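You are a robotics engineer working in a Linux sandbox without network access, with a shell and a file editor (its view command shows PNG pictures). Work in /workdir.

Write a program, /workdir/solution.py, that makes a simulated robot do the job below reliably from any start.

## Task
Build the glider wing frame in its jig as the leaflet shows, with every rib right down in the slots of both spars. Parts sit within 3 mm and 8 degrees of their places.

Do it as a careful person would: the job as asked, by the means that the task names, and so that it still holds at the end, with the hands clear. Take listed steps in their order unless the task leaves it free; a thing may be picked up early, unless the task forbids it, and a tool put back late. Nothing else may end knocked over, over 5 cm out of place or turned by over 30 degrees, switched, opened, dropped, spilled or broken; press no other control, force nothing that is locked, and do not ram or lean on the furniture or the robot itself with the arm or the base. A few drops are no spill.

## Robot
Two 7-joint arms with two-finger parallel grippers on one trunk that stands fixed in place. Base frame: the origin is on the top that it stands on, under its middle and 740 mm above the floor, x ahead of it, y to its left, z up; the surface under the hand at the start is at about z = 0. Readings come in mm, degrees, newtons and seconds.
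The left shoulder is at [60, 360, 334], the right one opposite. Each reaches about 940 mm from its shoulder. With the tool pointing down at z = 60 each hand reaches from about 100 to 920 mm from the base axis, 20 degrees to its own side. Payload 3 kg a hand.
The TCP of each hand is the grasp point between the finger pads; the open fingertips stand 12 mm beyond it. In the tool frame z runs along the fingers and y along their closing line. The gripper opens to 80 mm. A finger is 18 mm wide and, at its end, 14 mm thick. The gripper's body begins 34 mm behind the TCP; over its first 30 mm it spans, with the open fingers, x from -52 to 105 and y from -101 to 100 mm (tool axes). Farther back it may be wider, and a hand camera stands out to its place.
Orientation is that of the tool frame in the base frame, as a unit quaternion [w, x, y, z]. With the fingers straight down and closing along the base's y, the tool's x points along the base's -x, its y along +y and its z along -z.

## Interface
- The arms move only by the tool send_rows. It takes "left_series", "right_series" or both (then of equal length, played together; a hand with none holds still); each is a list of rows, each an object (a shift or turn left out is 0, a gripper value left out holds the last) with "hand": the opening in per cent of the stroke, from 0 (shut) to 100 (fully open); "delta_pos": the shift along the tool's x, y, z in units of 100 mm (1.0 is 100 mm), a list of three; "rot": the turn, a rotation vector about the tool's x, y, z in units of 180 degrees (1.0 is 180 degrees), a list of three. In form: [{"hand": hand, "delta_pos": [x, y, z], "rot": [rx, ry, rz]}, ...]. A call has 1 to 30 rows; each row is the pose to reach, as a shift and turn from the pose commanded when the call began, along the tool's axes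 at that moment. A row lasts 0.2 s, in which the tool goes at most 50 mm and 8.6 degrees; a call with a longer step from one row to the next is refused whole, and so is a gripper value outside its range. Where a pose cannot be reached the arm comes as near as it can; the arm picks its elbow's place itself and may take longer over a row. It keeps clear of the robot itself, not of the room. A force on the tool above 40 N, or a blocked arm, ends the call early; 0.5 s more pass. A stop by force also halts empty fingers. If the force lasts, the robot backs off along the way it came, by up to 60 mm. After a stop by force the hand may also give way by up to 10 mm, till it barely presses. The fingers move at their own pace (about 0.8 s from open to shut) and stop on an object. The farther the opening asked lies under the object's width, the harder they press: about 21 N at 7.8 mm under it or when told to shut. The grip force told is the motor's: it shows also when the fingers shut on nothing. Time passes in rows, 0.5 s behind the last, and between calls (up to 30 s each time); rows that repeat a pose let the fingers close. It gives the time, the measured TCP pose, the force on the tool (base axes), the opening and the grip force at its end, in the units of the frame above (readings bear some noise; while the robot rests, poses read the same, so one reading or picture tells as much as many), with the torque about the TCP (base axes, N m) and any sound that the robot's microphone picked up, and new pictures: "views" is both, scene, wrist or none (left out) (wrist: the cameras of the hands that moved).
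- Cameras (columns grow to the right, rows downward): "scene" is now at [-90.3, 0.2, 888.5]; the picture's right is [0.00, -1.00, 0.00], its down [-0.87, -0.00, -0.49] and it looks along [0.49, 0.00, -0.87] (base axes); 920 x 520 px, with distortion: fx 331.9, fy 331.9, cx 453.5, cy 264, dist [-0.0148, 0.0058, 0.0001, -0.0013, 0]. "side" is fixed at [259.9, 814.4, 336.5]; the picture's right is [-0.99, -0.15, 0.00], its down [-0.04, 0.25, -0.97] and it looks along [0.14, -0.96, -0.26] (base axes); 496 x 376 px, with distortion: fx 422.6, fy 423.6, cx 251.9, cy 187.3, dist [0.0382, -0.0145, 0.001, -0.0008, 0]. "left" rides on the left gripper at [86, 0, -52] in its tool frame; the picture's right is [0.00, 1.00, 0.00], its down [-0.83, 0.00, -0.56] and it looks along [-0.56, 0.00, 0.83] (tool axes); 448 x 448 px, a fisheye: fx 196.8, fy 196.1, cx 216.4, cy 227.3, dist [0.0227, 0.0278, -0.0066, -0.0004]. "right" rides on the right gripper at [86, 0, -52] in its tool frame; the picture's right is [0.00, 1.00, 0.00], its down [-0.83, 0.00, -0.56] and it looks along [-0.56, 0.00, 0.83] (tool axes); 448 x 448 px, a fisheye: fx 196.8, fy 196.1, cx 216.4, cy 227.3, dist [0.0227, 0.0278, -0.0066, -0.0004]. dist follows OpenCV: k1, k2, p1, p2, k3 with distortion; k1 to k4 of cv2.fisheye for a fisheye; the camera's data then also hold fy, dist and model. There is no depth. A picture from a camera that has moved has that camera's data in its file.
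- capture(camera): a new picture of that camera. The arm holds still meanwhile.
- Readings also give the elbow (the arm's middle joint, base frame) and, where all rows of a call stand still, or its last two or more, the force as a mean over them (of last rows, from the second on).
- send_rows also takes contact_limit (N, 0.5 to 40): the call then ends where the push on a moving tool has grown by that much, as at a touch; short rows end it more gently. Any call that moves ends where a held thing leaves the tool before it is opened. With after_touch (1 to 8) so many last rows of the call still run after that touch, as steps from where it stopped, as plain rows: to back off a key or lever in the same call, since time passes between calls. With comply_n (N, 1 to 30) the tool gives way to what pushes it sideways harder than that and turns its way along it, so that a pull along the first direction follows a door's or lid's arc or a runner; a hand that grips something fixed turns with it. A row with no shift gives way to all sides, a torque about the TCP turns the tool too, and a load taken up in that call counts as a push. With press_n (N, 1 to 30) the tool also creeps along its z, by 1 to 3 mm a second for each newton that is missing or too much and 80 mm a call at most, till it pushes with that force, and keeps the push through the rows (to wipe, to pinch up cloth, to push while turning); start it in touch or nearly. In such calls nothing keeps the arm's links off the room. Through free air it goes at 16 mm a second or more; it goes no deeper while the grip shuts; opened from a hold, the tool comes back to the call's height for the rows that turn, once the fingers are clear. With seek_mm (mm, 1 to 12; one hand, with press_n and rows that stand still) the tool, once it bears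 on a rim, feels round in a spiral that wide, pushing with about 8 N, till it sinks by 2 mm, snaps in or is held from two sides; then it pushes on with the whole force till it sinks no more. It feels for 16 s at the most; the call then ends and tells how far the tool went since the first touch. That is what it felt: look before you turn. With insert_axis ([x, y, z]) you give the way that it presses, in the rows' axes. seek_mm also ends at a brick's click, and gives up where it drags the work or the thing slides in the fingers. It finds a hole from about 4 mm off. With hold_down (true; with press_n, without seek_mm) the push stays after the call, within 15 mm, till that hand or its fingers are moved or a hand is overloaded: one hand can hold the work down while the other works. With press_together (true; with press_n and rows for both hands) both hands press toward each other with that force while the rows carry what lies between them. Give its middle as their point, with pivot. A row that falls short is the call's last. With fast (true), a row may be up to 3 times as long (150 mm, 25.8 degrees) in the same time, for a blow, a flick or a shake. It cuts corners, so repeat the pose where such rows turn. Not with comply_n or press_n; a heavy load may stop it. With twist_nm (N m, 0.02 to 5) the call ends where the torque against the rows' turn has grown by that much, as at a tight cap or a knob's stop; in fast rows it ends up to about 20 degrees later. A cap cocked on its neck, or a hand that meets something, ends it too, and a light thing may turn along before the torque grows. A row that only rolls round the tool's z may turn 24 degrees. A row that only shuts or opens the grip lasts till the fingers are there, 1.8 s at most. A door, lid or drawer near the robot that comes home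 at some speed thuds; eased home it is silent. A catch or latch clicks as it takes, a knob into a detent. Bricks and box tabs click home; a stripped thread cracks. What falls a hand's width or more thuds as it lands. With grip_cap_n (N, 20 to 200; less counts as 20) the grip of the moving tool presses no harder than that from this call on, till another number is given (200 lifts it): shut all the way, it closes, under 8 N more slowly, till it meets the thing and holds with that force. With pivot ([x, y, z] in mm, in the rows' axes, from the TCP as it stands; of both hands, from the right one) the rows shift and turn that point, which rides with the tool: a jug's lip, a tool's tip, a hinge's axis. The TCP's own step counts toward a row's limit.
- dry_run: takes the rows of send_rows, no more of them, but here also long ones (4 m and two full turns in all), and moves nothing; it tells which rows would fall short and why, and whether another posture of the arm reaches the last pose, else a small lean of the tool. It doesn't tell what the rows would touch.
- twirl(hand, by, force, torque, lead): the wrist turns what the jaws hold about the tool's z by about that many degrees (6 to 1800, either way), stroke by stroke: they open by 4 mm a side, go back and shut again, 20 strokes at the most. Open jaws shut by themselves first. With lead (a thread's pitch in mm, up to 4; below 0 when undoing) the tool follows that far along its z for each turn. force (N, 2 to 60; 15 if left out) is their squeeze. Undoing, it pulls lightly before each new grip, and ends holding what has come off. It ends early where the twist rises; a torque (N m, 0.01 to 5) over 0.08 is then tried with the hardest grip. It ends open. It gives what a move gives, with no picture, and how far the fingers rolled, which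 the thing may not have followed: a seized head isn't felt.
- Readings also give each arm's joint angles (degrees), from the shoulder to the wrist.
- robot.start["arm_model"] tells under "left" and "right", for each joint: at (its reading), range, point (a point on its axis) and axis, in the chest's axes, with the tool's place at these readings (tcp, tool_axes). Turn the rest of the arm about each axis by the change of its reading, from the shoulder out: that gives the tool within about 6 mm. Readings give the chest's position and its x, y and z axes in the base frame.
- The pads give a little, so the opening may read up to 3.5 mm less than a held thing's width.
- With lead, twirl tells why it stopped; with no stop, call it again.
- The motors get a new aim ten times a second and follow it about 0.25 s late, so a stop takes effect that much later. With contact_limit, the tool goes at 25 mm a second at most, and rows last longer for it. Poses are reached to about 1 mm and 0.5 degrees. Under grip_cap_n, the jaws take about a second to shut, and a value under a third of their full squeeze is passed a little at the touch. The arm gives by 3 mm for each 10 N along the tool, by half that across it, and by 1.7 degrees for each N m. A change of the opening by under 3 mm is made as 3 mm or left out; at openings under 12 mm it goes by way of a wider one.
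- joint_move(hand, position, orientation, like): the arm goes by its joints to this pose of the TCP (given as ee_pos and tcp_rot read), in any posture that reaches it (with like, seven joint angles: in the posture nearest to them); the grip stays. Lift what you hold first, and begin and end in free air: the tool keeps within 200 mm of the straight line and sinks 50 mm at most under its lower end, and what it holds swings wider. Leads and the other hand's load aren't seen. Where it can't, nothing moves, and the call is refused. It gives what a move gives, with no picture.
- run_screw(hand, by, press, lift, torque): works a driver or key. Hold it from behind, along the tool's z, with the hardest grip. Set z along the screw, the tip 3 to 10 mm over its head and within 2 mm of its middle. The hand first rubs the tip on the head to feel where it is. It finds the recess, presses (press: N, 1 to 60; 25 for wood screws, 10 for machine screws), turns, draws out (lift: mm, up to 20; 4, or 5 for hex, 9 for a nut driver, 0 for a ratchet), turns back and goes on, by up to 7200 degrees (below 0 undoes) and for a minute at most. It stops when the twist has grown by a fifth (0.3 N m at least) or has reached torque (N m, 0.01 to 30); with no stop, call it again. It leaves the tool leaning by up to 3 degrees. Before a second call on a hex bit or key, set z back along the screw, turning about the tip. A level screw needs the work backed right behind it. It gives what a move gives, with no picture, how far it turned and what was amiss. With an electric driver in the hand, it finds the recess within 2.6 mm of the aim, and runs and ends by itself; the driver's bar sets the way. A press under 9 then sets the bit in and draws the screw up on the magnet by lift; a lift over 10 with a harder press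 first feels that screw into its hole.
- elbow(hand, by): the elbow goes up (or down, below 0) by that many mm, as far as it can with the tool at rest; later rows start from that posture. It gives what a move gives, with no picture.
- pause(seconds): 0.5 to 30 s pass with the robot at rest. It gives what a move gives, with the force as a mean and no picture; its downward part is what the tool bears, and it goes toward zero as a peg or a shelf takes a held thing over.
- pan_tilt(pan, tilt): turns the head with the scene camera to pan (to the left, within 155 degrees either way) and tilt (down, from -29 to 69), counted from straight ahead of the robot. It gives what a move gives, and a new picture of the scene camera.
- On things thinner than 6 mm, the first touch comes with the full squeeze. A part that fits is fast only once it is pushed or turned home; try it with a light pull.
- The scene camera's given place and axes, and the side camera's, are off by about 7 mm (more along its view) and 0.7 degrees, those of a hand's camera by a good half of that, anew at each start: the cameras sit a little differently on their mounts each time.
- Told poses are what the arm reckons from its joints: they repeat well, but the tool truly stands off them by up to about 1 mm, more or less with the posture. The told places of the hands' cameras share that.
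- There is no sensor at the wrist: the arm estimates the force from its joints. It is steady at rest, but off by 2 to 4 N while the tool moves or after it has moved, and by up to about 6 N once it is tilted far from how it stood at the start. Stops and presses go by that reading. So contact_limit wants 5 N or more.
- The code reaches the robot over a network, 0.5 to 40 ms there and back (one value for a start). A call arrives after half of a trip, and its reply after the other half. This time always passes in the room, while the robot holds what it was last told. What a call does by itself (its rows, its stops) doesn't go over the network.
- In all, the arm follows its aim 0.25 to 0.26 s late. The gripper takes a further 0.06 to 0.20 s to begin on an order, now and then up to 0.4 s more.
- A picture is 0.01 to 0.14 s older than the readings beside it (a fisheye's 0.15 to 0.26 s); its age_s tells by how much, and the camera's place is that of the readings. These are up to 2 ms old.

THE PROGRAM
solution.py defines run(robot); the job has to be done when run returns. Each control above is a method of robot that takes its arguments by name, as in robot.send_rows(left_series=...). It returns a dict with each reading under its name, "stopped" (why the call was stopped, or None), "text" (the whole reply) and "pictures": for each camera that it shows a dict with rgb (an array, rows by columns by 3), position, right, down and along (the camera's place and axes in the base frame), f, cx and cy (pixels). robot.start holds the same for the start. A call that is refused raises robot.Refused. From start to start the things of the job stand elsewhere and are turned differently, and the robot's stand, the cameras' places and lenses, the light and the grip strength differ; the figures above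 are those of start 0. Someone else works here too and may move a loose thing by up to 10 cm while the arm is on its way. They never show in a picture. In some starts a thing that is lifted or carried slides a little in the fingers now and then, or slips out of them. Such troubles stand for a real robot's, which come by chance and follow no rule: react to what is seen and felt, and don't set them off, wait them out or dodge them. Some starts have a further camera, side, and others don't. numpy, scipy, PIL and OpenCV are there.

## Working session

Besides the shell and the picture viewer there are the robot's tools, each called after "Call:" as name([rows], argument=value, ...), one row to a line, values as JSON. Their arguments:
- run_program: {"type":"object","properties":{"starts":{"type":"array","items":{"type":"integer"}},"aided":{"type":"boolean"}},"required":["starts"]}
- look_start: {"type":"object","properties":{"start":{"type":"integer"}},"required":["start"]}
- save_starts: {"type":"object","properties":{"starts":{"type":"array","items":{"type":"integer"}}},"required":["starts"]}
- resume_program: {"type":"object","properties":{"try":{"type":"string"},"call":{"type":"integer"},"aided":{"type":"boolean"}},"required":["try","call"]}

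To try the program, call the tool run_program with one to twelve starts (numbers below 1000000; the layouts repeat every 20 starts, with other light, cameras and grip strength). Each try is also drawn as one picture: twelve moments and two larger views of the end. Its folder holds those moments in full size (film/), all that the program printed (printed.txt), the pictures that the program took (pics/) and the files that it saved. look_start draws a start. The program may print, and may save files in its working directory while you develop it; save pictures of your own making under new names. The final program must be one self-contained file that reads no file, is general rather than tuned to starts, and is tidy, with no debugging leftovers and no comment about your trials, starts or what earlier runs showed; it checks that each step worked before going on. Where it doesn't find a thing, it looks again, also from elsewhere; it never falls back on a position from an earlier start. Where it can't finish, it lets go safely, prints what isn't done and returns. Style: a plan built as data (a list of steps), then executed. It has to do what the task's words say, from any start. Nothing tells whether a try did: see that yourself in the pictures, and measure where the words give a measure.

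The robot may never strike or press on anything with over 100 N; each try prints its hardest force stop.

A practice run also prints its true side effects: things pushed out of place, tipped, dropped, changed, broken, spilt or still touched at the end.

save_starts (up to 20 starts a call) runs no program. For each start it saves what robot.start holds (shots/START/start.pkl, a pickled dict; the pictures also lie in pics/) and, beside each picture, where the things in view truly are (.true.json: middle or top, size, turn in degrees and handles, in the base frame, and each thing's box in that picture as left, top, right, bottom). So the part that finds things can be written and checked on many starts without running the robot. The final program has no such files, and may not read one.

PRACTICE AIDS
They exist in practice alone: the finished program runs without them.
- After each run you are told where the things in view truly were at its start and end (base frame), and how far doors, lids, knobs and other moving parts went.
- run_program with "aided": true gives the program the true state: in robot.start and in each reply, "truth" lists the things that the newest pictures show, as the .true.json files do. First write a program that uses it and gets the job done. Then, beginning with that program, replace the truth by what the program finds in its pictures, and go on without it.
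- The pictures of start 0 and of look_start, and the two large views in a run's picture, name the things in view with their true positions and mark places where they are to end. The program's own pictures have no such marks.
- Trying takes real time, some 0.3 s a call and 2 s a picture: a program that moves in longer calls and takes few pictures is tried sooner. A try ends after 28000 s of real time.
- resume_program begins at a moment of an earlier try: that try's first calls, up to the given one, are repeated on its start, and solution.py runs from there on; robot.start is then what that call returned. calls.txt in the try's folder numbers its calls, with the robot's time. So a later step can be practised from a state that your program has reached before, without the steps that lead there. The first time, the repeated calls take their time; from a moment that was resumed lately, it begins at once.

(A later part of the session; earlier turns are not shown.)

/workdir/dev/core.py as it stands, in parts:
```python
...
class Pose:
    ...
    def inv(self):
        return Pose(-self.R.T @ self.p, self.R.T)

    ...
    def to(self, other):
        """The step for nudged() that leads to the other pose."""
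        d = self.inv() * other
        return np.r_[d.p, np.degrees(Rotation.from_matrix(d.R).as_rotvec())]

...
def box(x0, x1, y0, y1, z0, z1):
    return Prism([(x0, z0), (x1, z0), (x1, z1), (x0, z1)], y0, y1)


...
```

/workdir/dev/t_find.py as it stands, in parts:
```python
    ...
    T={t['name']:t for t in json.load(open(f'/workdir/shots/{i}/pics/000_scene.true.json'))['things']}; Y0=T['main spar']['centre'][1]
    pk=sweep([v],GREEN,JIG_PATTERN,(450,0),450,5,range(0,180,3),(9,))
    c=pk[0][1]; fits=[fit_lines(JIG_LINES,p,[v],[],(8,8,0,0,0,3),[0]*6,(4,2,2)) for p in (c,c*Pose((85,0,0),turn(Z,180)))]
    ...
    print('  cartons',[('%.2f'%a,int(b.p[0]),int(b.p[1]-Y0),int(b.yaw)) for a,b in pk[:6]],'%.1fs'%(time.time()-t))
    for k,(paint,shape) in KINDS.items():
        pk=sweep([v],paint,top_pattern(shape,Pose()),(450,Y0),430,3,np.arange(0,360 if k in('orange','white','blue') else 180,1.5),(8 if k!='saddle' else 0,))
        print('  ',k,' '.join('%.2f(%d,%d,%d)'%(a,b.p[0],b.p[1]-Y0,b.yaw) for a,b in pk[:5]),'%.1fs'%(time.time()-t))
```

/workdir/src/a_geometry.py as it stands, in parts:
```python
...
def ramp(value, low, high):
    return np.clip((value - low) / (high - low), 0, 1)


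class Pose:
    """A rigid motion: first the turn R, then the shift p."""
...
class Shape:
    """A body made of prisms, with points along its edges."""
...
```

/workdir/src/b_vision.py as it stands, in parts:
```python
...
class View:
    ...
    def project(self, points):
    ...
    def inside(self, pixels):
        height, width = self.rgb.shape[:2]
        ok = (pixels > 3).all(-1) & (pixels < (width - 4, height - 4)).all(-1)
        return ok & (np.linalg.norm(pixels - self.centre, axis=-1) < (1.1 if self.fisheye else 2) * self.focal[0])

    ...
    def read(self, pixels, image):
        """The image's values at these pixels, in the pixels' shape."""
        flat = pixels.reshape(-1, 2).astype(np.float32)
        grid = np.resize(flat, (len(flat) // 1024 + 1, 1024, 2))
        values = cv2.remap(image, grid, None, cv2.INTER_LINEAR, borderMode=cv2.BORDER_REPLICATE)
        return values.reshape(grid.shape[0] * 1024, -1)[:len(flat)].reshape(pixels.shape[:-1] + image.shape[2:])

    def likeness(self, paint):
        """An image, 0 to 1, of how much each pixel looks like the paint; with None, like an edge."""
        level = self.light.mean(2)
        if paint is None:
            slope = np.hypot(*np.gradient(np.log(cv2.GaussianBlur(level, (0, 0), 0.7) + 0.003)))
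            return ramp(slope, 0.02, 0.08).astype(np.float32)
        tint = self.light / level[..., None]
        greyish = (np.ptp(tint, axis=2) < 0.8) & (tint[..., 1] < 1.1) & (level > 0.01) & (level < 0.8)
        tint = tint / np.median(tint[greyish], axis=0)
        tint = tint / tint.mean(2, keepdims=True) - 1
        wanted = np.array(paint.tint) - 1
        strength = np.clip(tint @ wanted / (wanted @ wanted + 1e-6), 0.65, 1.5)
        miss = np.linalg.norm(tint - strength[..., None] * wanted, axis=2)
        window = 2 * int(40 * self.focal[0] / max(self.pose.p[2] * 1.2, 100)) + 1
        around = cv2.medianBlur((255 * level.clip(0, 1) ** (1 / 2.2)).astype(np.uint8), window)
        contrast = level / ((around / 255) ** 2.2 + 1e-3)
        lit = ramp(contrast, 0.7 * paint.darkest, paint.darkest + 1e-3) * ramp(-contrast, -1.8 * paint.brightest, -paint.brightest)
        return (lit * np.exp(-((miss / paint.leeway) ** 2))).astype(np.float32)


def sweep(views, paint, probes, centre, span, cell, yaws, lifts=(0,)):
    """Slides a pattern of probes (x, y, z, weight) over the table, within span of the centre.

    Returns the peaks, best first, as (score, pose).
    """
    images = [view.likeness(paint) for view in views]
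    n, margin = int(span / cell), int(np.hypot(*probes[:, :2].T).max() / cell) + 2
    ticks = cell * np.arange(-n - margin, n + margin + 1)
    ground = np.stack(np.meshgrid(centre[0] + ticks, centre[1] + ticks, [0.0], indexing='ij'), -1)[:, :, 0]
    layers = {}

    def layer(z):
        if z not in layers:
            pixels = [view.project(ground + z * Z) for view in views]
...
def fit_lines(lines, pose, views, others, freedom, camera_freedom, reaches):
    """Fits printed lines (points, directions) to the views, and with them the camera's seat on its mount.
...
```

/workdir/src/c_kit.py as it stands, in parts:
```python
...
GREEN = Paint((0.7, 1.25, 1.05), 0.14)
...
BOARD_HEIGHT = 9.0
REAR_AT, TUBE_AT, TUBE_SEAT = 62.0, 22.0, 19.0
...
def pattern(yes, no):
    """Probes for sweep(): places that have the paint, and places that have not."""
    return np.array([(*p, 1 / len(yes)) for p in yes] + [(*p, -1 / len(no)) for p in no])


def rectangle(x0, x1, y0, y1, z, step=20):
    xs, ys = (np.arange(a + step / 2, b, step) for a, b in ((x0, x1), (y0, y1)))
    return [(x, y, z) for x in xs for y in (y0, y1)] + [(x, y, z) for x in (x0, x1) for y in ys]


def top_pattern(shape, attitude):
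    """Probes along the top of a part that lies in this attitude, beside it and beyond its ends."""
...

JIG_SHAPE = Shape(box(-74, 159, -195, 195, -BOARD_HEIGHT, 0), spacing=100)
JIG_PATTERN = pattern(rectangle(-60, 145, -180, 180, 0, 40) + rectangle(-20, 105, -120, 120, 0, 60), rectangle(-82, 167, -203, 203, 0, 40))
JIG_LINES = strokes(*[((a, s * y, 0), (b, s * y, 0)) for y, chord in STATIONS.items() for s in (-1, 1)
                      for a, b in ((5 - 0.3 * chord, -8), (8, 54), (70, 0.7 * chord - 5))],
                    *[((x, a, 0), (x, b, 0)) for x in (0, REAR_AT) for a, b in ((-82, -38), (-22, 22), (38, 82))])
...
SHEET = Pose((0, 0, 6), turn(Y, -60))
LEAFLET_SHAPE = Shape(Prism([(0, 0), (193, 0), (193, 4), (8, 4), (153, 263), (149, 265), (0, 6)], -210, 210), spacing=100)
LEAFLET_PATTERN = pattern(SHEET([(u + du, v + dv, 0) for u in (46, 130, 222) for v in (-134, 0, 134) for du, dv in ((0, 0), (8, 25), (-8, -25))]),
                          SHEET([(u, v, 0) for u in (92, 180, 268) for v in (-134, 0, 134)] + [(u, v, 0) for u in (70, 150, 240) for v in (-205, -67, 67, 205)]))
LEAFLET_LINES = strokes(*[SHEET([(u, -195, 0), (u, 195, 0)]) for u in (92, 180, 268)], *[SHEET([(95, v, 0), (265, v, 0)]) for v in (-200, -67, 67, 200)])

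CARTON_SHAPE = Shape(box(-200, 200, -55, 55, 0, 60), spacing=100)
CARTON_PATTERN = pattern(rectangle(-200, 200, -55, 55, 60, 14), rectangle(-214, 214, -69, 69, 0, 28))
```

View /workdir/z.png

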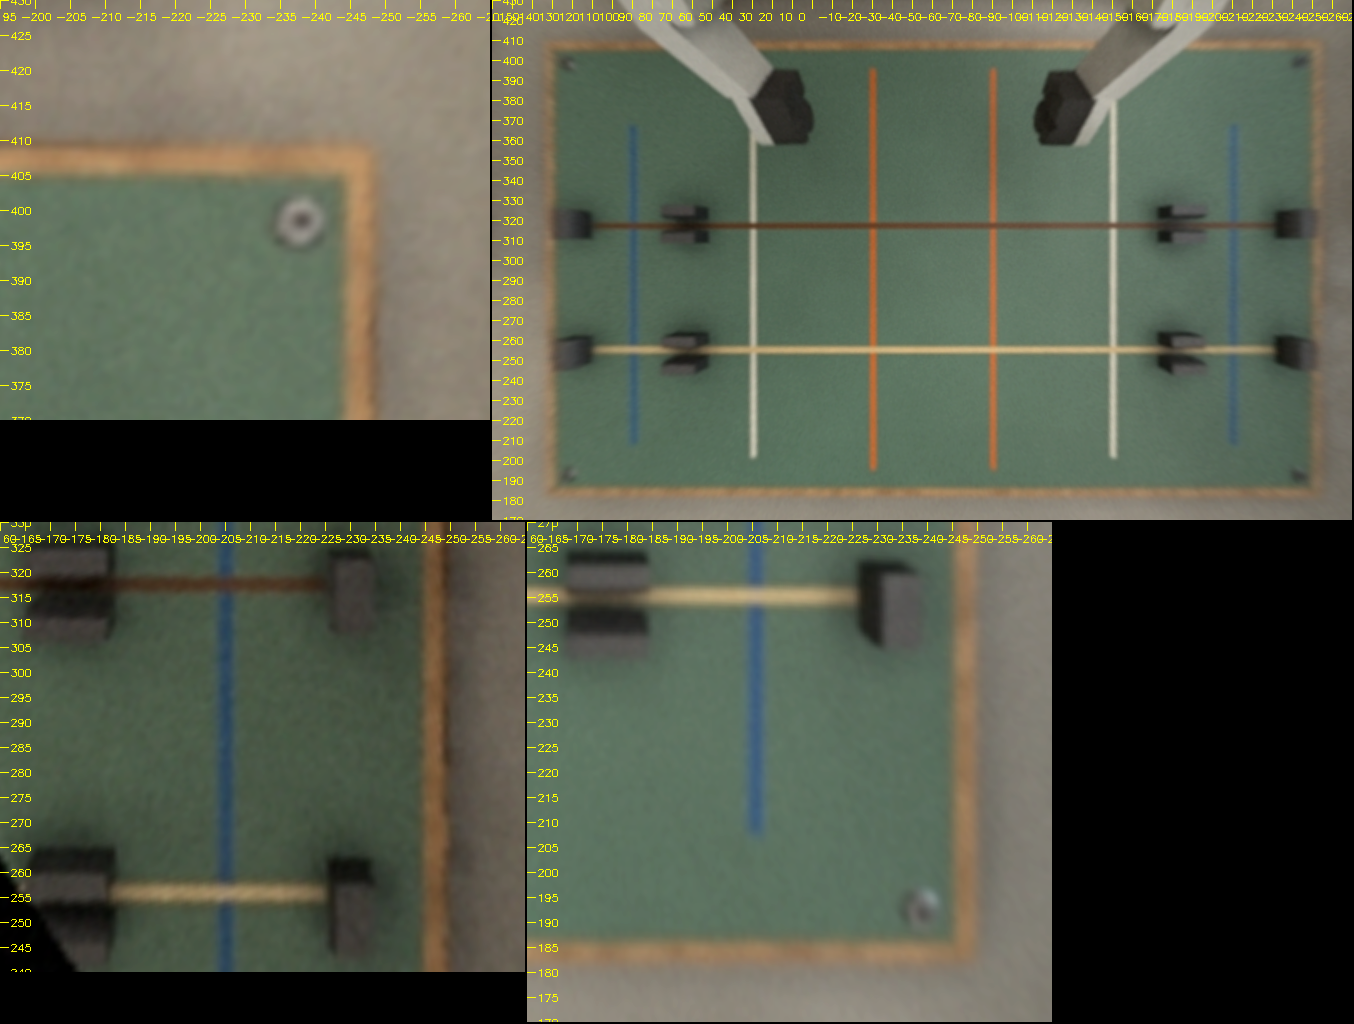

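```bash
cd /workdir/src && python - <<'E'
s=open('b_vision.py').read()
s=s.replace('''        """An image, 0 to 1, of how much each pixel looks like the paint; with None, like an edge."""
        level = self.light.mean(2)
        if paint is None:
            slope = np.hypot(*np.gradient(np.log(cv2.GaussianBlur(level, (0, 0), 0.7) + 0.003)))
            return ramp(slope, 0.02, 0.08).astype(np.float32)
''','''        """An image, 0 to 1, of how much each pixel looks like the paint; 0 where the bodies are."""
        level = self.light.mean(2)
''').replace("def likeness(self, paint):","def likeness(self, paint, bodies):")
s=s.replace('''        return (lit * np.exp(-((miss / paint.leeway) ** 2))).astype(np.float32)
''','''        image = (lit * np.exp(-((miss / paint.leeway) ** 2))).astype(np.float32)
        for shape, pose in bodies:
            pixels = self.project(pose(shape.points))
            if self.inside(pixels).any():
                cv2.fillConvexPoly(image, cv2.convexHull(pixels[self.inside(pixels)].round().astype(np.int32)), 0)
        return image
''')
s=s.replace("def sweep(views, paint, probes, centre, span, cell, yaws, lifts=(0,)):","def sweep(views, paint, probes, others, centre, span, cell, yaws, lifts=(0,)):").replace("view.likeness(paint)","view.likeness(paint, others)")
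open('b_vision.py','w').write(s)
s=open('c_kit.py').read()
s=s[:s.index("CARTON_SHAPE")]+"\n"
s=s.replace(s[s.index("JIG_SHAPE ="):s.index("JIG_LINES =")],'''JIG_SHAPE = Shape(box(-73, 153, -193, 193, -BOARD_HEIGHT, 0), spacing=20)
JIG_PATTERN = pattern(rectangle(-63, 143, -183, 183, 0, 40) + [(x, y, 0) for x in (-10, 10, 23, 52, 72, 85) for y in (-60, 0, 60)],
                      rectangle(-73, 153, -193, 193, 0, 40) + [(x, y, 0) for x in (0, REAR_AT) for y in range(-160, 161, 40)])
''').replace("-210, 210), spacing=100)","-210, 210), spacing=20)")
open('c_kit.py','w').write(s)
s=open('/workdir/dev/t_find.py').read()
a=s.index("    pk=sweep([v],GREEN,JIG"); b=s.index("    for k,(paint")
s=s[:a]+'''    pk=sweep([v],GREEN,JIG_PATTERN,[],(450,0),400,3,np.arange(0,360,1.5),(9,))
    jig,sh=fit_lines(JIG_LINES,pk[0][1],[v],[],(5,5,0,0,0,2),[0]*6,(3,2))
    v.pose=Pose((255,Y0,9))*jig.inv()*v.pose
    _,sh2=fit_lines(JIG_LINES,Pose((255,Y0,9)),[v],[],[0]*6,[7,7,10,.5,.5,.5],(2,2))
    o='%d jig %.2f %.2f'%(i,pk[0][0],max(a for a,b in pk if abs(b.yaw)>90) if any(abs(b.yaw)>90 for a,b in pk) else 0)+str(jig.to(pk[0][1])[[0,1,5]].round())+'%.2f %.2f'%(sh,sh2)
    J=(JIG_SHAPE,Pose((255,Y0,9)))
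    pk=sweep([v],GREEN,LEAFLET_PATTERN,[J],(550,0),300,4,range(-60,61,2)); lf,sh=fit_lines(LEAFLET_LINES,pk[0][1],[v],[],(10,10,0,0,0,3),[0]*6,(5,3,2))
    tr=np.array(T['leaflet']['centre'])-[96.5,0,133]
    print(o,' leaflet %.2f'%(pk[0][0]),(pk[0][1].p-tr)[:2].round(),(lf.p-tr)[:2].round(),round(lf.yaw-T['leaflet']['yaw']-90,1),'%.2f'%sh)
    if len(sys.argv)>8: continue
'''+s[b:].replace("top_pattern(shape,Pose()),","top_pattern(shape,Pose()),[(LEAFLET_SHAPE,lf)],")
open('/workdir/dev/t_find.py','w').write(s)
E
cd ../dev && python t_find.py $(seq 0 19)
```

```text
0 jig 0.63 0.45[-0.  2. -0.]0.97 1.00  leaflet 0.20 [ 154. -177.] [ 163. -176.] -54.4 0.23
1 jig 0.80 0.55[1. 1. 0.]0.97 1.00  leaflet 0.17 [   4. -197.] [  20. -205.] 11.9 0.28
2 jig 0.66 0.46[ 1. -1.  0.]1.00 1.00  leaflet 0.18 [ -22. -203.] [ -16. -200.] 29.0 0.20
3 jig 0.66 0.46[-0. -1.  0.]1.00 1.00  leaflet 0.15 [ 274. -256.] [ 267. -270.] -17.7 0.22
4 jig 0.86 0.55[ 0. -1.  1.]1.00 1.00  leaflet 0.20 [   6. -184.] [  11. -172.] 8.6 0.18
5 jig 0.83 0.56[ 1.  2. -0.]1.00 1.00  leaflet 0.18 [ 300. -229.] [ 297. -240.] -10.6 0.20
6 jig 0.89 0.58[-0.  1. -0.]0.96 1.00  leaflet 0.22 [  18. -155.] [  18. -136.] -0.1 0.29
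7 jig 0.81 0.50[-2.  1. -0.]0.83 1.00  leaflet 0.16 [ -80. -201.] [ -87. -199.] 13.5 0.22
8 jig 0.85 0.57[-1. -1. -0.]1.00 1.00  leaflet 0.15 [-6. 26.] [-1.  8.] -5.7 0.33
9 jig 0.63 0.43[-1. -2.  0.]1.00 1.00  leaflet 0.17 [   8. -185.] [  20. -182.] 15.6 0.25
10 jig 0.64 0.44[ 1.  4. -1.]0.68 1.00  leaflet 0.14 [-18. -66.] [ -8. -65.] 0.6 0.27
11 jig 0.70 0.47[-1.  1. -0.]1.00 1.00  leaflet 0.14 [  8. -66.] [ 19. -90.] -3.0 0.29
12 jig 0.69 0.46[ 1.  1. -0.]1.00 1.00  leaflet 0.17 [  92. -224.] [ 100. -223.] 22.1 0.25
13 jig 0.60 0.44[ 1. -0.  0.]0.78 1.00  leaflet 0.16 [  12. -201.] [  18. -208.] 8.5 0.21
14 jig 0.87 0.59[-1.  1. -0.]1.00 1.00  leaflet 0.20 [-16.   5.] [-9.  0.] 0.1 0.27
15 jig 0.89 0.56[ 1. -1. -0.]1.00 1.00  leaflet 0.15 [-4. 23.] [7. 4.] -2.9 0.38
16 jig 0.79 0.52[-1.  0. -0.]1.00 1.00  leaflet 0.15 [  76. -241.] [  67. -242.] 25.8 0.19
17 jig 0.77 0.49[-0. -0. -0.]1.00 1.00  leaflet 0.19 [   4. -150.] [   5. -148.] 9.1 0.25
18 jig 0.87 0.52[ 0.  2. -0.]1.00 1.00  leaflet 0.22 [ -28. -206.] [ -22. -206.] 26.3 0.25
19 jig 0.73 0.44[ 0. -1.  1.]1.00 1.00  leaflet 0.14 [  4. -64.] [  4. -79.] -6.3 0.23
```

```bash
cd /workdir/src && sed -i 's/window = 2 \* int(40 \*/window = 2 * int(70 */' b_vision.py && sed -i 's/^BLACK = .*/&\nINK = Paint((0.85, 1.1, 1.05), 0.4, brightest=0.55)/' c_kit.py && cd ../dev && sed -i 's/sweep(\[v\],GREEN,LEAFLET/sweep([v],INK,LEAFLET/' t_find.py && python t_find.py $(seq 0 19) | sed 's/.*leaflet//'
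```

```text
 0.61 [-10.  15.] [ 1. 13.] -0.0 0.31
 0.58 [-4.  3.] [ -3. -10.] 4.2 0.29
 0.62 [-18.   1.] [-12.   4.] -0.9 0.34
 0.55 [-18.   0.] [-13.   2.] 1.3 0.32
 0.66 [-10.  12.] [ 1. -3.] -0.3 0.36
 0.64 [-12.  15.] [ 1. -1.] -0.3 0.42
 0.69 [-10.  17.] [-9. 12.] 0.4 0.32
 0.64 [-12.  11.] [-2.  1.] -2.1 0.32
 0.67 [-18.   2.] [-6. -3.] 2.7 0.33
 0.53 [-16.   3.] [-10.  -1.] 1.2 0.34
 0.52 [  98. -186.] [ 102. -179.] 38.7 0.19
 0.62 [-12.   6.] [-4. -7.] 3.6 0.27
 0.64 [-16.   4.] [-4. -0.] 0.5 0.33
 0.56 [-16.  -5.] [-8.  0.] 0.2 0.29
 0.72 [-12.   9.] [2. 0.] -0.2 0.39
 0.62 [-12.  11.] [2. 0.] -0.2 0.46
 0.67 [-12.  11.] [-7. 12.] -0.1 0.24
 0.68 [-16.   2.] [-11.   3.] -0.4 0.31
 0.69 [-16.   2.] [2. 2.] -0.2 0.42
 0.66 [-12.  12.] [-9. -1.] 0.9 0.27
```

```bash
cd /workdir; ls; ls src dev; cat src/a_geometry.py; cat dev/mk.py
```

```text
all.png
dev
pics
runs
shots
solution.py
src
start0
z.png
z2.png
dev:
base.py
cal0.py
cc.py
colstat.py
core.py
e20.py
e24.py
e28.py
he0L.pkl
he0left.pkl
he0right.pkl
lib0.py
lib1.py
mk.py
prof.py
prof2.py
t1.py
t_find.py
viz.py
vz.py

src:
a_geometry.py
b_vision.py
c_kit.py
import itertools
from dataclasses import dataclass, field

import cv2
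import numpy as np
from scipy.ndimage import gaussian_filter1d
from scipy.optimize import least_squares
from scipy.spatial.transform import Rotation

# ---------------------------------------------------------------- geometry (mm, degrees)

X, Y, Z = np.eye(3)


def turn(axis, degrees):
    return Rotation.from_rotvec(np.radians(degrees) * np.asarray(axis, float)).as_matrix()


def unit(v):
    return v / (np.linalg.norm(v, axis=-1, keepdims=True) + 1e-12)


def ramp(value, low, high):
    return np.clip((value - low) / (high - low), 0, 1)


class Pose:
    """A rigid motion: first the turn R, then the shift p."""

    def __init__(self, p=(0, 0, 0), R=np.eye(3)):
        self.p, self.R = np.array(p, float), np.array(R, float)

    def __call__(self, points):
        return np.asarray(points, float) @ self.R.T + self.p

    def __mul__(self, other):
        return Pose(self(other.p), self.R @ other.R)

    def inv(self):
        return Pose(-self.R.T @ self.p, self.R.T)

    def shifted(self, by):
        return Pose(self.p + by, self.R)

    def nudged(self, step):
        """Moved along and about its own axes: three shifts, three turns."""
        return self * Pose(step[:3], Rotation.from_rotvec(np.radians(step[3:6])).as_matrix())

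    def to(self, other):
        """The step for nudged() that leads to the other pose."""
        d = self.inv() * other
        return np.r_[d.p, np.degrees(Rotation.from_matrix(d.R).as_rotvec())]

    def off(self, other):
        """Distance and angle to the other pose."""
        return np.linalg.norm(self.to(other).reshape(2, 3), axis=1)

    @property
    def yaw(self):
        return float(np.degrees(np.arctan2(self.R[1, 0], self.R[0, 0])))


class Prism:
    """An outline in the x-z plane (counter-clockwise), drawn out along y from y0 to y1."""

    def __init__(self, outline, y0, y1):
        self.outline = np.array(outline, float)
        self.low = np.insert(self.outline.min(0), 1, y0)
        self.high = np.insert(self.outline.max(0), 1, y1)
        self.mask = np.zeros(np.ceil((self.high - self.low)[::-2] * 4 + 9).astype(int), np.uint8)
        cv2.fillPoly(self.mask, [np.round((self.outline - self.low[::2] + 1) * 64).astype(np.int32)], 1, shift=4)
        self.mask = cv2.erode(self.mask, np.ones((3, 3), np.uint8))

    def blocks(self, start, end):
        """Which of the sight lines from the points start to the point end pass through it."""
        way = np.where(np.abs(end - start) < 1e-6, 1e-6, end - start)
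        a, b = (self.low + 0.2 - start) / way, (self.high - 0.2 - start) / way
        enter, leave = np.minimum(a, b).max(1).clip(0), np.maximum(a, b).min(1).clip(None, 1)
        hit = enter < leave
        if hit.any():
            t = enter[hit, None] + (leave - enter)[hit, None] * np.linspace(0, 1, 24)
            inside = start[hit, None] + way[hit, None] * t[..., None]
            cell = np.round((inside - self.low + 1) * 4).astype(int)
            hit[hit] = self.mask[cell[..., 2], cell[..., 0]].any(1)
        return hit

    def edges(self, spacing):
        """Points on the edges, each with the edge's direction and the normals of its two faces."""
        corners = np.insert(self.outline, 1, 0, axis=1)
        sides = np.roll(corners, -1, 0) - corners
        normals = np.cross(Y, unit(sides))
        y0, y1 = self.low[1], self.high[1]
        rows = []
        for corner, side, normal, before in zip(corners, sides, normals, np.roll(normals, 1, 0)):
            n = int(round(np.linalg.norm(side) / spacing))
            for t in (np.arange(n) + 0.5) / max(n, 1):
                rows += [(corner + t * side + y * Y, unit(side), normal, s * Y) for y, s in ((y0, -1), (y1, 1))]
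            n = max(3, int(round((y1 - y0) / spacing)))
            rows += [(corner + y * Y, Y, normal, before) for y in np.linspace(y0, y1, n + 2)[1:-1]]
        return np.array(rows)


def box(x0, x1, y0, y1, z0, z1):
    return Prism([(x0, z0), (x1, z0), (x1, z1), (x0, z1)], y0, y1)


class Shape:
    """A body made of prisms, with points along its edges."""

    def __init__(self, *prisms, spacing=2.5):
        self.prisms = prisms
        edges = np.concatenate([prism.edges(spacing) for prism in prisms])
        self.points, self.along, self.face_a, self.face_b = edges.transpose(1, 0, 2)


def hidden(points, eye, bodies):
    """Which points are hidden from the eye by the bodies, a list of (shape, pose)."""
    out = np.zeros(len(points), bool)
    for shape, pose in bodies:
        back = pose.inv()
        for prism in shape.prisms:
            out |= prism.blocks(back(points), back(eye))
    return out


import glob,sys
def src(upto='z'):
    return ''.join(open(f).read() for f in sorted(glob.glob('/workdir/src/?_*.py')) if f.split('/')[-1][0]<=upto)
if __name__=='__main__':
    s=src()
    if len(sys.argv)>1: s+='\n\n'+''.join(open('/workdir/dev/'+f).read() for f in sys.argv[1:])
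    open('/workdir/solution.py','w').write(s.rstrip('\n')+'\n'); print(len(s.split('\n')),'lines')
```

```bash
cd /workdir; cat src/b_vision.py; cat src/c_kit.py
```

```text
# ---------------------------------------------------------------- vision


@dataclass(frozen=True)
class Paint:
    """A colour: its tint under white light, and its brightness against the surroundings."""
    tint: tuple
    leeway: float
    darkest: float = 0.0
    brightest: float = 99.0


class View:
    """A picture in linear light, with its lens and the camera's pose (axes: right, down, along)."""

    def __init__(self, picture):
        self.pose = Pose(picture['position'], np.c_[picture['right'], picture['down'], picture['along']])
        self.focal = np.array([picture['f'], picture.get('fy', picture['f'])])
        self.centre = np.array([picture['cx'], picture['cy']])
        self.dist = np.asarray(picture['dist'], float)
        self.fisheye = picture.get('model') == 'fisheye'
        self.rgb = np.asarray(picture['rgb'], np.uint8)
        self.light = cv2.GaussianBlur((self.rgb.astype(np.float32) / 255) ** 2.2, (0, 0), 0.7) + 5e-4
        self.covers = []

    def project(self, points):
        x, y, z = np.moveaxis(self.pose.inv()(points), -1, 0)
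        k = self.dist
        if self.fisheye:
            r = np.hypot(x, y) + 1e-9
            t = np.minimum(np.arctan2(r, z), 1.6)
            s = t * (1 + t**2 * (k[0] + t**2 * (k[1] + t**2 * (k[2] + t**2 * k[3])))) / r
            u, v = x * s, y * s
        else:
            x, y = (np.clip(c / np.maximum(z, 1.0), -2, 2) for c in (x, y))
            r2 = x * x + y * y
            s = 1 + r2 * (k[0] + r2 * (k[1] + r2 * k[4]))
            u = x * s + 2 * k[2] * x * y + k[3] * (r2 + 2 * x * x)
            v = y * s + k[2] * (r2 + 2 * y * y) + 2 * k[3] * x * y
        return np.stack([u, v], -1) * self.focal + self.centre

    def inside(self, pixels):
        height, width = self.rgb.shape[:2]
        ok = (pixels > 3).all(-1) & (pixels < (width - 4, height - 4)).all(-1)
        return ok & (np.linalg.norm(pixels - self.centre, axis=-1) < (1.1 if self.fisheye else 2) * self.focal[0])

    def shows(self, points, bodies):
        """Which points are in the picture and hidden neither by the hand nor by the bodies."""
        ok = self.inside(self.project(points))
        ok[ok] = ~hidden(points[ok], self.pose.p, self.covers + bodies)
        return ok

    def read(self, pixels, image):
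        """The image's values at these pixels, in the pixels' shape."""
        flat = pixels.reshape(-1, 2).astype(np.float32)
        grid = np.resize(flat, (len(flat) // 1024 + 1, 1024, 2))
        values = cv2.remap(image, grid, None, cv2.INTER_LINEAR, borderMode=cv2.BORDER_REPLICATE)
        return values.reshape(grid.shape[0] * 1024, -1)[:len(flat)].reshape(pixels.shape[:-1] + image.shape[2:])

    def likeness(self, paint, bodies):
        """An image, 0 to 1, of how much each pixel looks like the paint; 0 where the bodies are."""
        level = self.light.mean(2)
        tint = self.light / level[..., None]
        greyish = (np.ptp(tint, axis=2) < 0.8) & (tint[..., 1] < 1.1) & (level > 0.01) & (level < 0.8)
        tint = tint / np.median(tint[greyish], axis=0)
        tint = tint / tint.mean(2, keepdims=True) - 1
        wanted = np.array(paint.tint) - 1
        strength = np.clip(tint @ wanted / (wanted @ wanted + 1e-6), 0.65, 1.5)
        miss = np.linalg.norm(tint - strength[..., None] * wanted, axis=2)
        window = 2 * int(70 * self.focal[0] / max(self.pose.p[2] * 1.2, 100)) + 1
        around = cv2.medianBlur((255 * level.clip(0, 1) ** (1 / 2.2)).astype(np.uint8), window)
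        contrast = level / ((around / 255) ** 2.2 + 1e-3)
        lit = ramp(contrast, 0.7 * paint.darkest, paint.darkest + 1e-3) * ramp(-contrast, -1.8 * paint.brightest, -paint.brightest)
        image = (lit * np.exp(-((miss / paint.leeway) ** 2))).astype(np.float32)
        for shape, pose in bodies:
            pixels = self.project(pose(shape.points))
            if self.inside(pixels).any():
                cv2.fillConvexPoly(image, cv2.convexHull(pixels[self.inside(pixels)].round().astype(np.int32)), 0)
        return image


def sweep(views, paint, probes, others, centre, span, cell, yaws, lifts=(0,)):
    """Slides a pattern of probes (x, y, z, weight) over the table, within span of the centre.

    Returns the peaks, best first, as (score, pose).
    """
    images = [view.likeness(paint, others) for view in views]
    n, margin = int(span / cell), int(np.hypot(*probes[:, :2].T).max() / cell) + 2
    ticks = cell * np.arange(-n - margin, n + margin + 1)
    ground = np.stack(np.meshgrid(centre[0] + ticks, centre[1] + ticks, [0.0], indexing='ij'), -1)[:, :, 0]
    layers = {}

    def layer(z):
        if z not in layers:
            pixels = [view.project(ground + z * Z) for view in views]
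            inside = [view.inside(p) for view, p in zip(views, pixels)]
            total = sum(view.read(p, image) * ok for view, p, image, ok in zip(views, pixels, images, inside))
            layers[z] = (total / np.maximum(sum(inside), 1)).astype(np.float32)
        return layers[z]

    poses = list(itertools.product(lifts, yaws))
    best, which = np.full((2 * n + 1,) * 2, -9, np.float32), np.zeros((2 * n + 1,) * 2, int)
    for number, (lift, yaw) in enumerate(poses):
        score = np.zeros_like(best)
        cells = np.round(probes[:, :3] @ turn(Z, yaw).T[:, :2] / cell).astype(int) + margin
        for (i, j), (z, weight) in zip(cells, probes[:, 2:]):
            score = cv2.scaleAdd(layer(cell * round((z + lift) / cell))[i:i + 2 * n + 1, j:j + 2 * n + 1], weight, score)
        which[score > best] = number
        best = np.maximum(best, score)
    peaks = np.argwhere((best == cv2.dilate(best, np.ones((9, 9), np.uint8))) & (best > 0.1))
    found = []
    for i, j in sorted(peaks, key=lambda ij: -best[tuple(ij)])[:60]:
        lift, yaw = poses[which[i, j]]
        found.append((float(best[i, j]), Pose(ground[i + margin, j + margin] + lift * Z, turn(Z, yaw))))
    return found


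def image_normals(view, points, along):
    pixels = view.project(points)
    tangent = unit(view.project(points + 0.2 * along) - pixels)
    return pixels, np.stack([-tangent[..., 1], tangent[..., 0]], -1)


def summit(values, steps, best):
    """Where each row of values peaks, to a fraction of a step, given the index best of its top."""
    left, top, right = (values[np.arange(len(best)), best + i] for i in (-1, 0, 1))
    return steps[best] + 0.5 * (steps[1] - steps[0]) * ((left - right) / (left - 2 * top + right - 1e-9)).clip(-1, 1), top


def profiles(view, pixels, normals, steps):
    """The light along each normal, scaled so that its differences count about as grey levels do."""
    light = view.read(pixels[:, None] + normals[:, None] * steps[:, None], view.light)
    return 116 * light / (light.mean((1, 2), keepdims=True) + 0.004) ** 0.55


def find_edges(view, pixels, normals, reach):
    """Offset (px) and strength of the best colour edge along each normal."""
    steps = np.arange(-reach - 1.0, reach + 1.01, 0.5)
    light = profiles(view, pixels, normals, steps)
    slope, steps = np.linalg.norm(light[:, 2:] - light[:, :-2], axis=2), steps[1:-1]
    mid = slope[:, 1:-1]
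    merit = ((mid >= slope[:, :-2]) & (mid >= slope[:, 2:])) * np.sqrt(mid) * np.exp(-0.5 * (steps[1:-1] / reach) ** 2)
    offset, strength = summit(slope, steps, merit.argmax(1) + 1)
    return offset, strength * merit.any(1)


def find_lines(view, pixels, normals, reach):
    """Offset (px) and strength of the clearest thin line along each normal."""
    steps = np.arange(-reach - 4.0, reach + 4.01, 0.5)
    beside = normals[:, ::-1] * (1, -1)
    light = gaussian_filter1d(np.mean([profiles(view, pixels + s * beside, normals, steps) for s in (-1, 0, 1)], 0), 2, axis=1)
    mid = light[:, 7:-7]
    ridge = np.sqrt(((mid - light[:, :-14]) * (mid - light[:, 14:])).sum(2).clip(0))
    return summit(ridge, steps[7:-7], ridge[:, 1:-1].argmax(1) + 1)


def seen_edges(shape, pose, view, others):
    """Indices of the edge points that the view shows, and which of them lie on the silhouette."""
    sight = unit(pose.inv()(view.pose.p) - shape.points)
    a, b = (sight * shape.face_a).sum(1), (sight * shape.face_b).sum(1)
    rim = (a > 0) != (b > 0)
    crease = (np.minimum(a, b) > 0.2) & ((shape.face_a * shape.face_b).sum(1) < 0.6)
    index = np.flatnonzero((rim | crease) & (np.abs((sight * shape.along).sum(1)) < 0.97))
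    index = index[view.shows(pose(shape.points[index] + 0.4 * sight[index]), [(shape, pose)] + others)]
    return index, rim[index]


def refine(shape, pose, views, others, freedom, reaches=(3, 2, 2, 1.5, 1.5)):
    """Fits the shape's edges to the views. freedom: how far each of the six steps may be off.

    Returns the pose and, for each view, the share of the silhouette that lies on edges of the picture.
    """
    first, freedom = pose, np.maximum(np.asarray(freedom, float), 1e-3)
    for reach in reaches:
        found = []
        for number, view in enumerate(views):
            index, rim = seen_edges(shape, pose, view, others)
            points = shape.points[index]
            pixels, normals = image_normals(view, pose(points), shape.along[index] @ pose.R.T)
            slope = [((view.project(pose.nudged(0.01 * e)(points)) - pixels) * normals).sum(1) / 0.01 for e in np.eye(6)]
            found.append((np.stack(slope, 1), *find_edges(view, pixels, normals, reach), np.where(rim, number, -1)))
        slope, offset, strength, rim_of = map(np.concatenate, zip(*found))
        step, drift = np.zeros(6), first.to(pose)
        for _ in range(4):
            miss = offset - slope @ step
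            weight = ramp(strength, 2, 10) / (1 + (miss / (0.25 * reach)) ** 2) ** 2
            step = np.linalg.solve((slope.T * weight) @ slope + np.diag(freedom**-2), (slope.T * weight) @ offset - drift / freedom**2)
        pose = pose.nudged(step)
    matched = (np.abs(miss) < 0.8) & (strength > 3)
    return pose, np.array([matched[rim_of == n].sum() / max((rim_of == n).sum(), 20) for n in range(len(views))])


def fit_lines(lines, pose, views, others, freedom, camera_freedom, reaches):
    """Fits printed lines (points, directions) to the views, and with them the camera's seat on its mount.

    The views' poses are corrected. Returns the pose and the share of the lines that was found.
    """
    leeway = np.maximum(np.r_[freedom, camera_freedom], 1e-3)
    told = [view.pose for view in views]

    def settle(steps):
        for view, at in zip(views, told):
            view.pose = at.nudged(steps[6:])
        return pose.nudged(steps[:6])

    def misses(steps):
        at = settle(steps)
        return np.concatenate([((view.project(at(points)) - pixels) * normals).sum(1) * weight
                               for view, (points, pixels, normals, weight) in zip(views, found)] + [0.2 * steps / leeway])

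    steps = np.zeros(12)
    for reach in reaches:
        at, found = settle(steps), []
        for view in views:
            points, along = (a[view.shows(at(lines[0]), others)] for a in lines)
            pixels, normals = image_normals(view, at(points), along @ at.R.T)
            offset, strength = find_lines(view, pixels, normals, reach)
            found.append((points, pixels + offset[:, None] * normals, normals, ramp(strength, 1, 4)))
        steps = least_squares(misses, steps, x_scale=leeway, loss='cauchy', f_scale=reach / 6, max_nfev=25).x
    matched = (np.abs(misses(steps)[:-12]) < 0.8) & (np.concatenate([f[3] for f in found]) > 0.5)
    return settle(steps), matched.sum() / max(len(matched), 50)


# ---------------------------------------------------------------- the kit, as measured

ORANGE = Paint((2.45, 0.49, 0.07), 0.35, darkest=0.25)
WHITE = Paint((1.0, 1.0, 1.0), 0.25, darkest=1.7)
BLUE = Paint((0.19, 0.65, 2.16), 0.4)
YELLOW = Paint((1.85, 1.1, 0.05), 0.25)
GREEN = Paint((0.7, 1.25, 1.05), 0.14)
LIGHT_WOOD = Paint((1.45, 1.02, 0.53), 0.2, darkest=0.8)
DARK_WOOD = Paint((1.95, 0.75, 0.3), 0.35, brightest=0.6)
BLACK = Paint((1.0, 1.0, 1.0), 0.45, brightest=0.35)
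INK = Paint((0.85, 1.1, 1.05), 0.4, brightest=0.55)

# The jig's frame: the origin is on the board, in the middle of the main spar's line; x points to the rear spar.
BOARD_HEIGHT = 9.0
REAR_AT, TUBE_AT, TUBE_SEAT = 62.0, 22.0, 19.0
STATIONS = {30: 200, 90: 180, 150: 160}


def slot(at, width, mouth, floor):
    """Outline of a slot with a chamfered mouth, as met when going round the part."""
    s = np.sign(floor - mouth)
    side = [(width / 2 + 0.8, mouth), (width / 2, mouth + 1.2 * s), (width / 2, floor)]
    return [(at - s * a, b) for a, b in side] + [(at + s * a, b) for a, b in side[::-1]]


def spar_shape(height):
    slots = [p for at in (150, 90, 30, -30, -90, -150) for p in slot(at, 6.8, height, height / 2)]
    return Shape(Prism([(-170, 0), (170, 0), (170, height)] + slots + [(-170, height)], -2.5, 2.5))


def rib_top(x, chord, height):
    """Height of a rib's upper edge at x behind its main notch."""
    s = np.clip(x / chord + 0.3, 0, 1)
    nose = 0.3 + 0.7 * np.sqrt(np.clip(1 - (1 - s / 0.3) ** 2, 0, 1))
    tail = 0.03 + 9.7 * (0.2969 * s**0.5 - 0.126 * s - 0.3516 * s**2 + 0.2843 * s**3 - 0.1015 * s**4)
    return height * np.where(s < 0.3, nose, tail) + np.interp(s, (0, 0.07, 0.25, 0.43, 0.8, 1), (-0.15, -0.4, 0, -0.25, 0, 0.4))


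def rib_shape(chord, height):
    s = np.array([0, .004, .012, .025, .05, .08, .12, .17, .23, .3, .37, .45, .55, .65, .75, .85, .93, 1])
    x = (s - 0.3) * chord
    under = [(a, 0.3 * height * (1 - np.sqrt(1 - (1 - b / 0.17) ** 2))) for a, b in zip(x, s) if 0 < b < 0.18]
    top = [(a, rib_top(a, chord, height)) for a in x[::-1] if abs(a - TUBE_AT) > 7]
    notch = slot(TUBE_AT, 8.8, rib_top(TUBE_AT, chord, height), TUBE_SEAT)
    top = [p for p in top if p[0] > TUBE_AT] + notch + [p for p in top if p[0] < TUBE_AT]
    return Shape(Prism(under + slot(0, 5.8, 0, 10.3) + slot(REAR_AT, 5.8, 0, 7.3) + [(x[-1], 0)] + top, -3, 3))


def strokes(*ends):
    """Points and directions along printed lines, each given by its two ends."""
    rows = [(p, unit(np.subtract(b, a))) for a, b in ends for p in np.linspace(a, b, int(np.linalg.norm(np.subtract(b, a)) / 5) + 1)]
    return np.array(rows).transpose(1, 0, 2)


def pattern(yes, no):
    """Probes for sweep(): places that have the paint, and places that have not."""
    return np.array([(*p, 1 / len(yes)) for p in yes] + [(*p, -1 / len(no)) for p in no])


def rectangle(x0, x1, y0, y1, z, step=20):
    xs, ys = (np.arange(a + step / 2, b, step) for a, b in ((x0, x1), (y0, y1)))
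    return [(x, y, z) for x in xs for y in (y0, y1)] + [(x, y, z) for x in (x0, x1) for y in ys]


def top_pattern(shape, attitude):
    """Probes along the top of a part that lies in this attitude, beside it and beyond its ends."""
    points = attitude(shape.points)
    points = points[points[:, 2] < 18] if len(shape.prisms) > 1 else points
    first, last = points[:, 0].min(), points[:, 0].max()
    yes, flanks = [], []
    for x in np.linspace(first + 4, last - 4, 14):
        cut = points[np.abs(points[:, 0] - x) < 4]
        y0, y1, z = cut[:, 1].min(), cut[:, 1].max(), cut[:, 2].max()
        yes += [(x, y0 + share * (y1 - y0), z) for share in (0.2, 0.8)]
        flanks += [(x, y0 - 7, z), (x, y1 + 7, z)]
    ends = [(x + s * d, y, z) for s, row in ((-1, yes[:2]), (1, yes[-2:])) for x, y, z in row for d in (11, 15, 19, 23)]
    return pattern(yes, flanks[::2][::2] + flanks[1::2][::2] + ends) * np.where(np.arange(len(yes) + 30)[:, None] < len(yes), 1, (1, 1, 1, 0.8))


JIG_SHAPE = Shape(box(-73, 153, -193, 193, -BOARD_HEIGHT, 0), spacing=20)
JIG_PATTERN = pattern(rectangle(-63, 143, -183, 183, 0, 40) + [(x, y, 0) for x in (-10, 10, 23, 52, 72, 85) for y in (-60, 0, 60)],
                      rectangle(-73, 153, -193, 193, 0, 40) + [(x, y, 0) for x in (0, REAR_AT) for y in range(-160, 161, 40)])
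JIG_LINES = strokes(*[((a, s * y, 0), (b, s * y, 0)) for y, chord in STATIONS.items() for s in (-1, 1)
                      for a, b in ((5 - 0.3 * chord, -8), (8, 54), (70, 0.7 * chord - 5))],
                    *[((x, a, 0), (x, b, 0)) for x in (0, REAR_AT) for a, b in ((-82, -38), (-22, 22), (38, 82))])

# The leaflet's frame: the origin is on the table, under the middle of the sheet's foot; x points away from the reader.
SHEET = Pose((0, 0, 6), turn(Y, -60))
LEAFLET_SHAPE = Shape(Prism([(0, 0), (193, 0), (193, 4), (8, 4), (153, 263), (149, 265), (0, 6)], -210, 210), spacing=20)
LEAFLET_PATTERN = pattern(SHEET([(u + du, v + dv, 0) for u in (46, 130, 222) for v in (-134, 0, 134) for du, dv in ((0, 0), (8, 25), (-8, -25))]),
                          SHEET([(u, v, 0) for u in (92, 180, 268) for v in (-134, 0, 134)] + [(u, v, 0) for u in (70, 150, 240) for v in (-205, -67, 67, 205)]))
LEAFLET_LINES = strokes(*[SHEET([(u, -195, 0), (u, 195, 0)]) for u in (92, 180, 268)], *[SHEET([(95, v, 0), (265, v, 0)]) for v in (-200, -67, 67, 200)])
```

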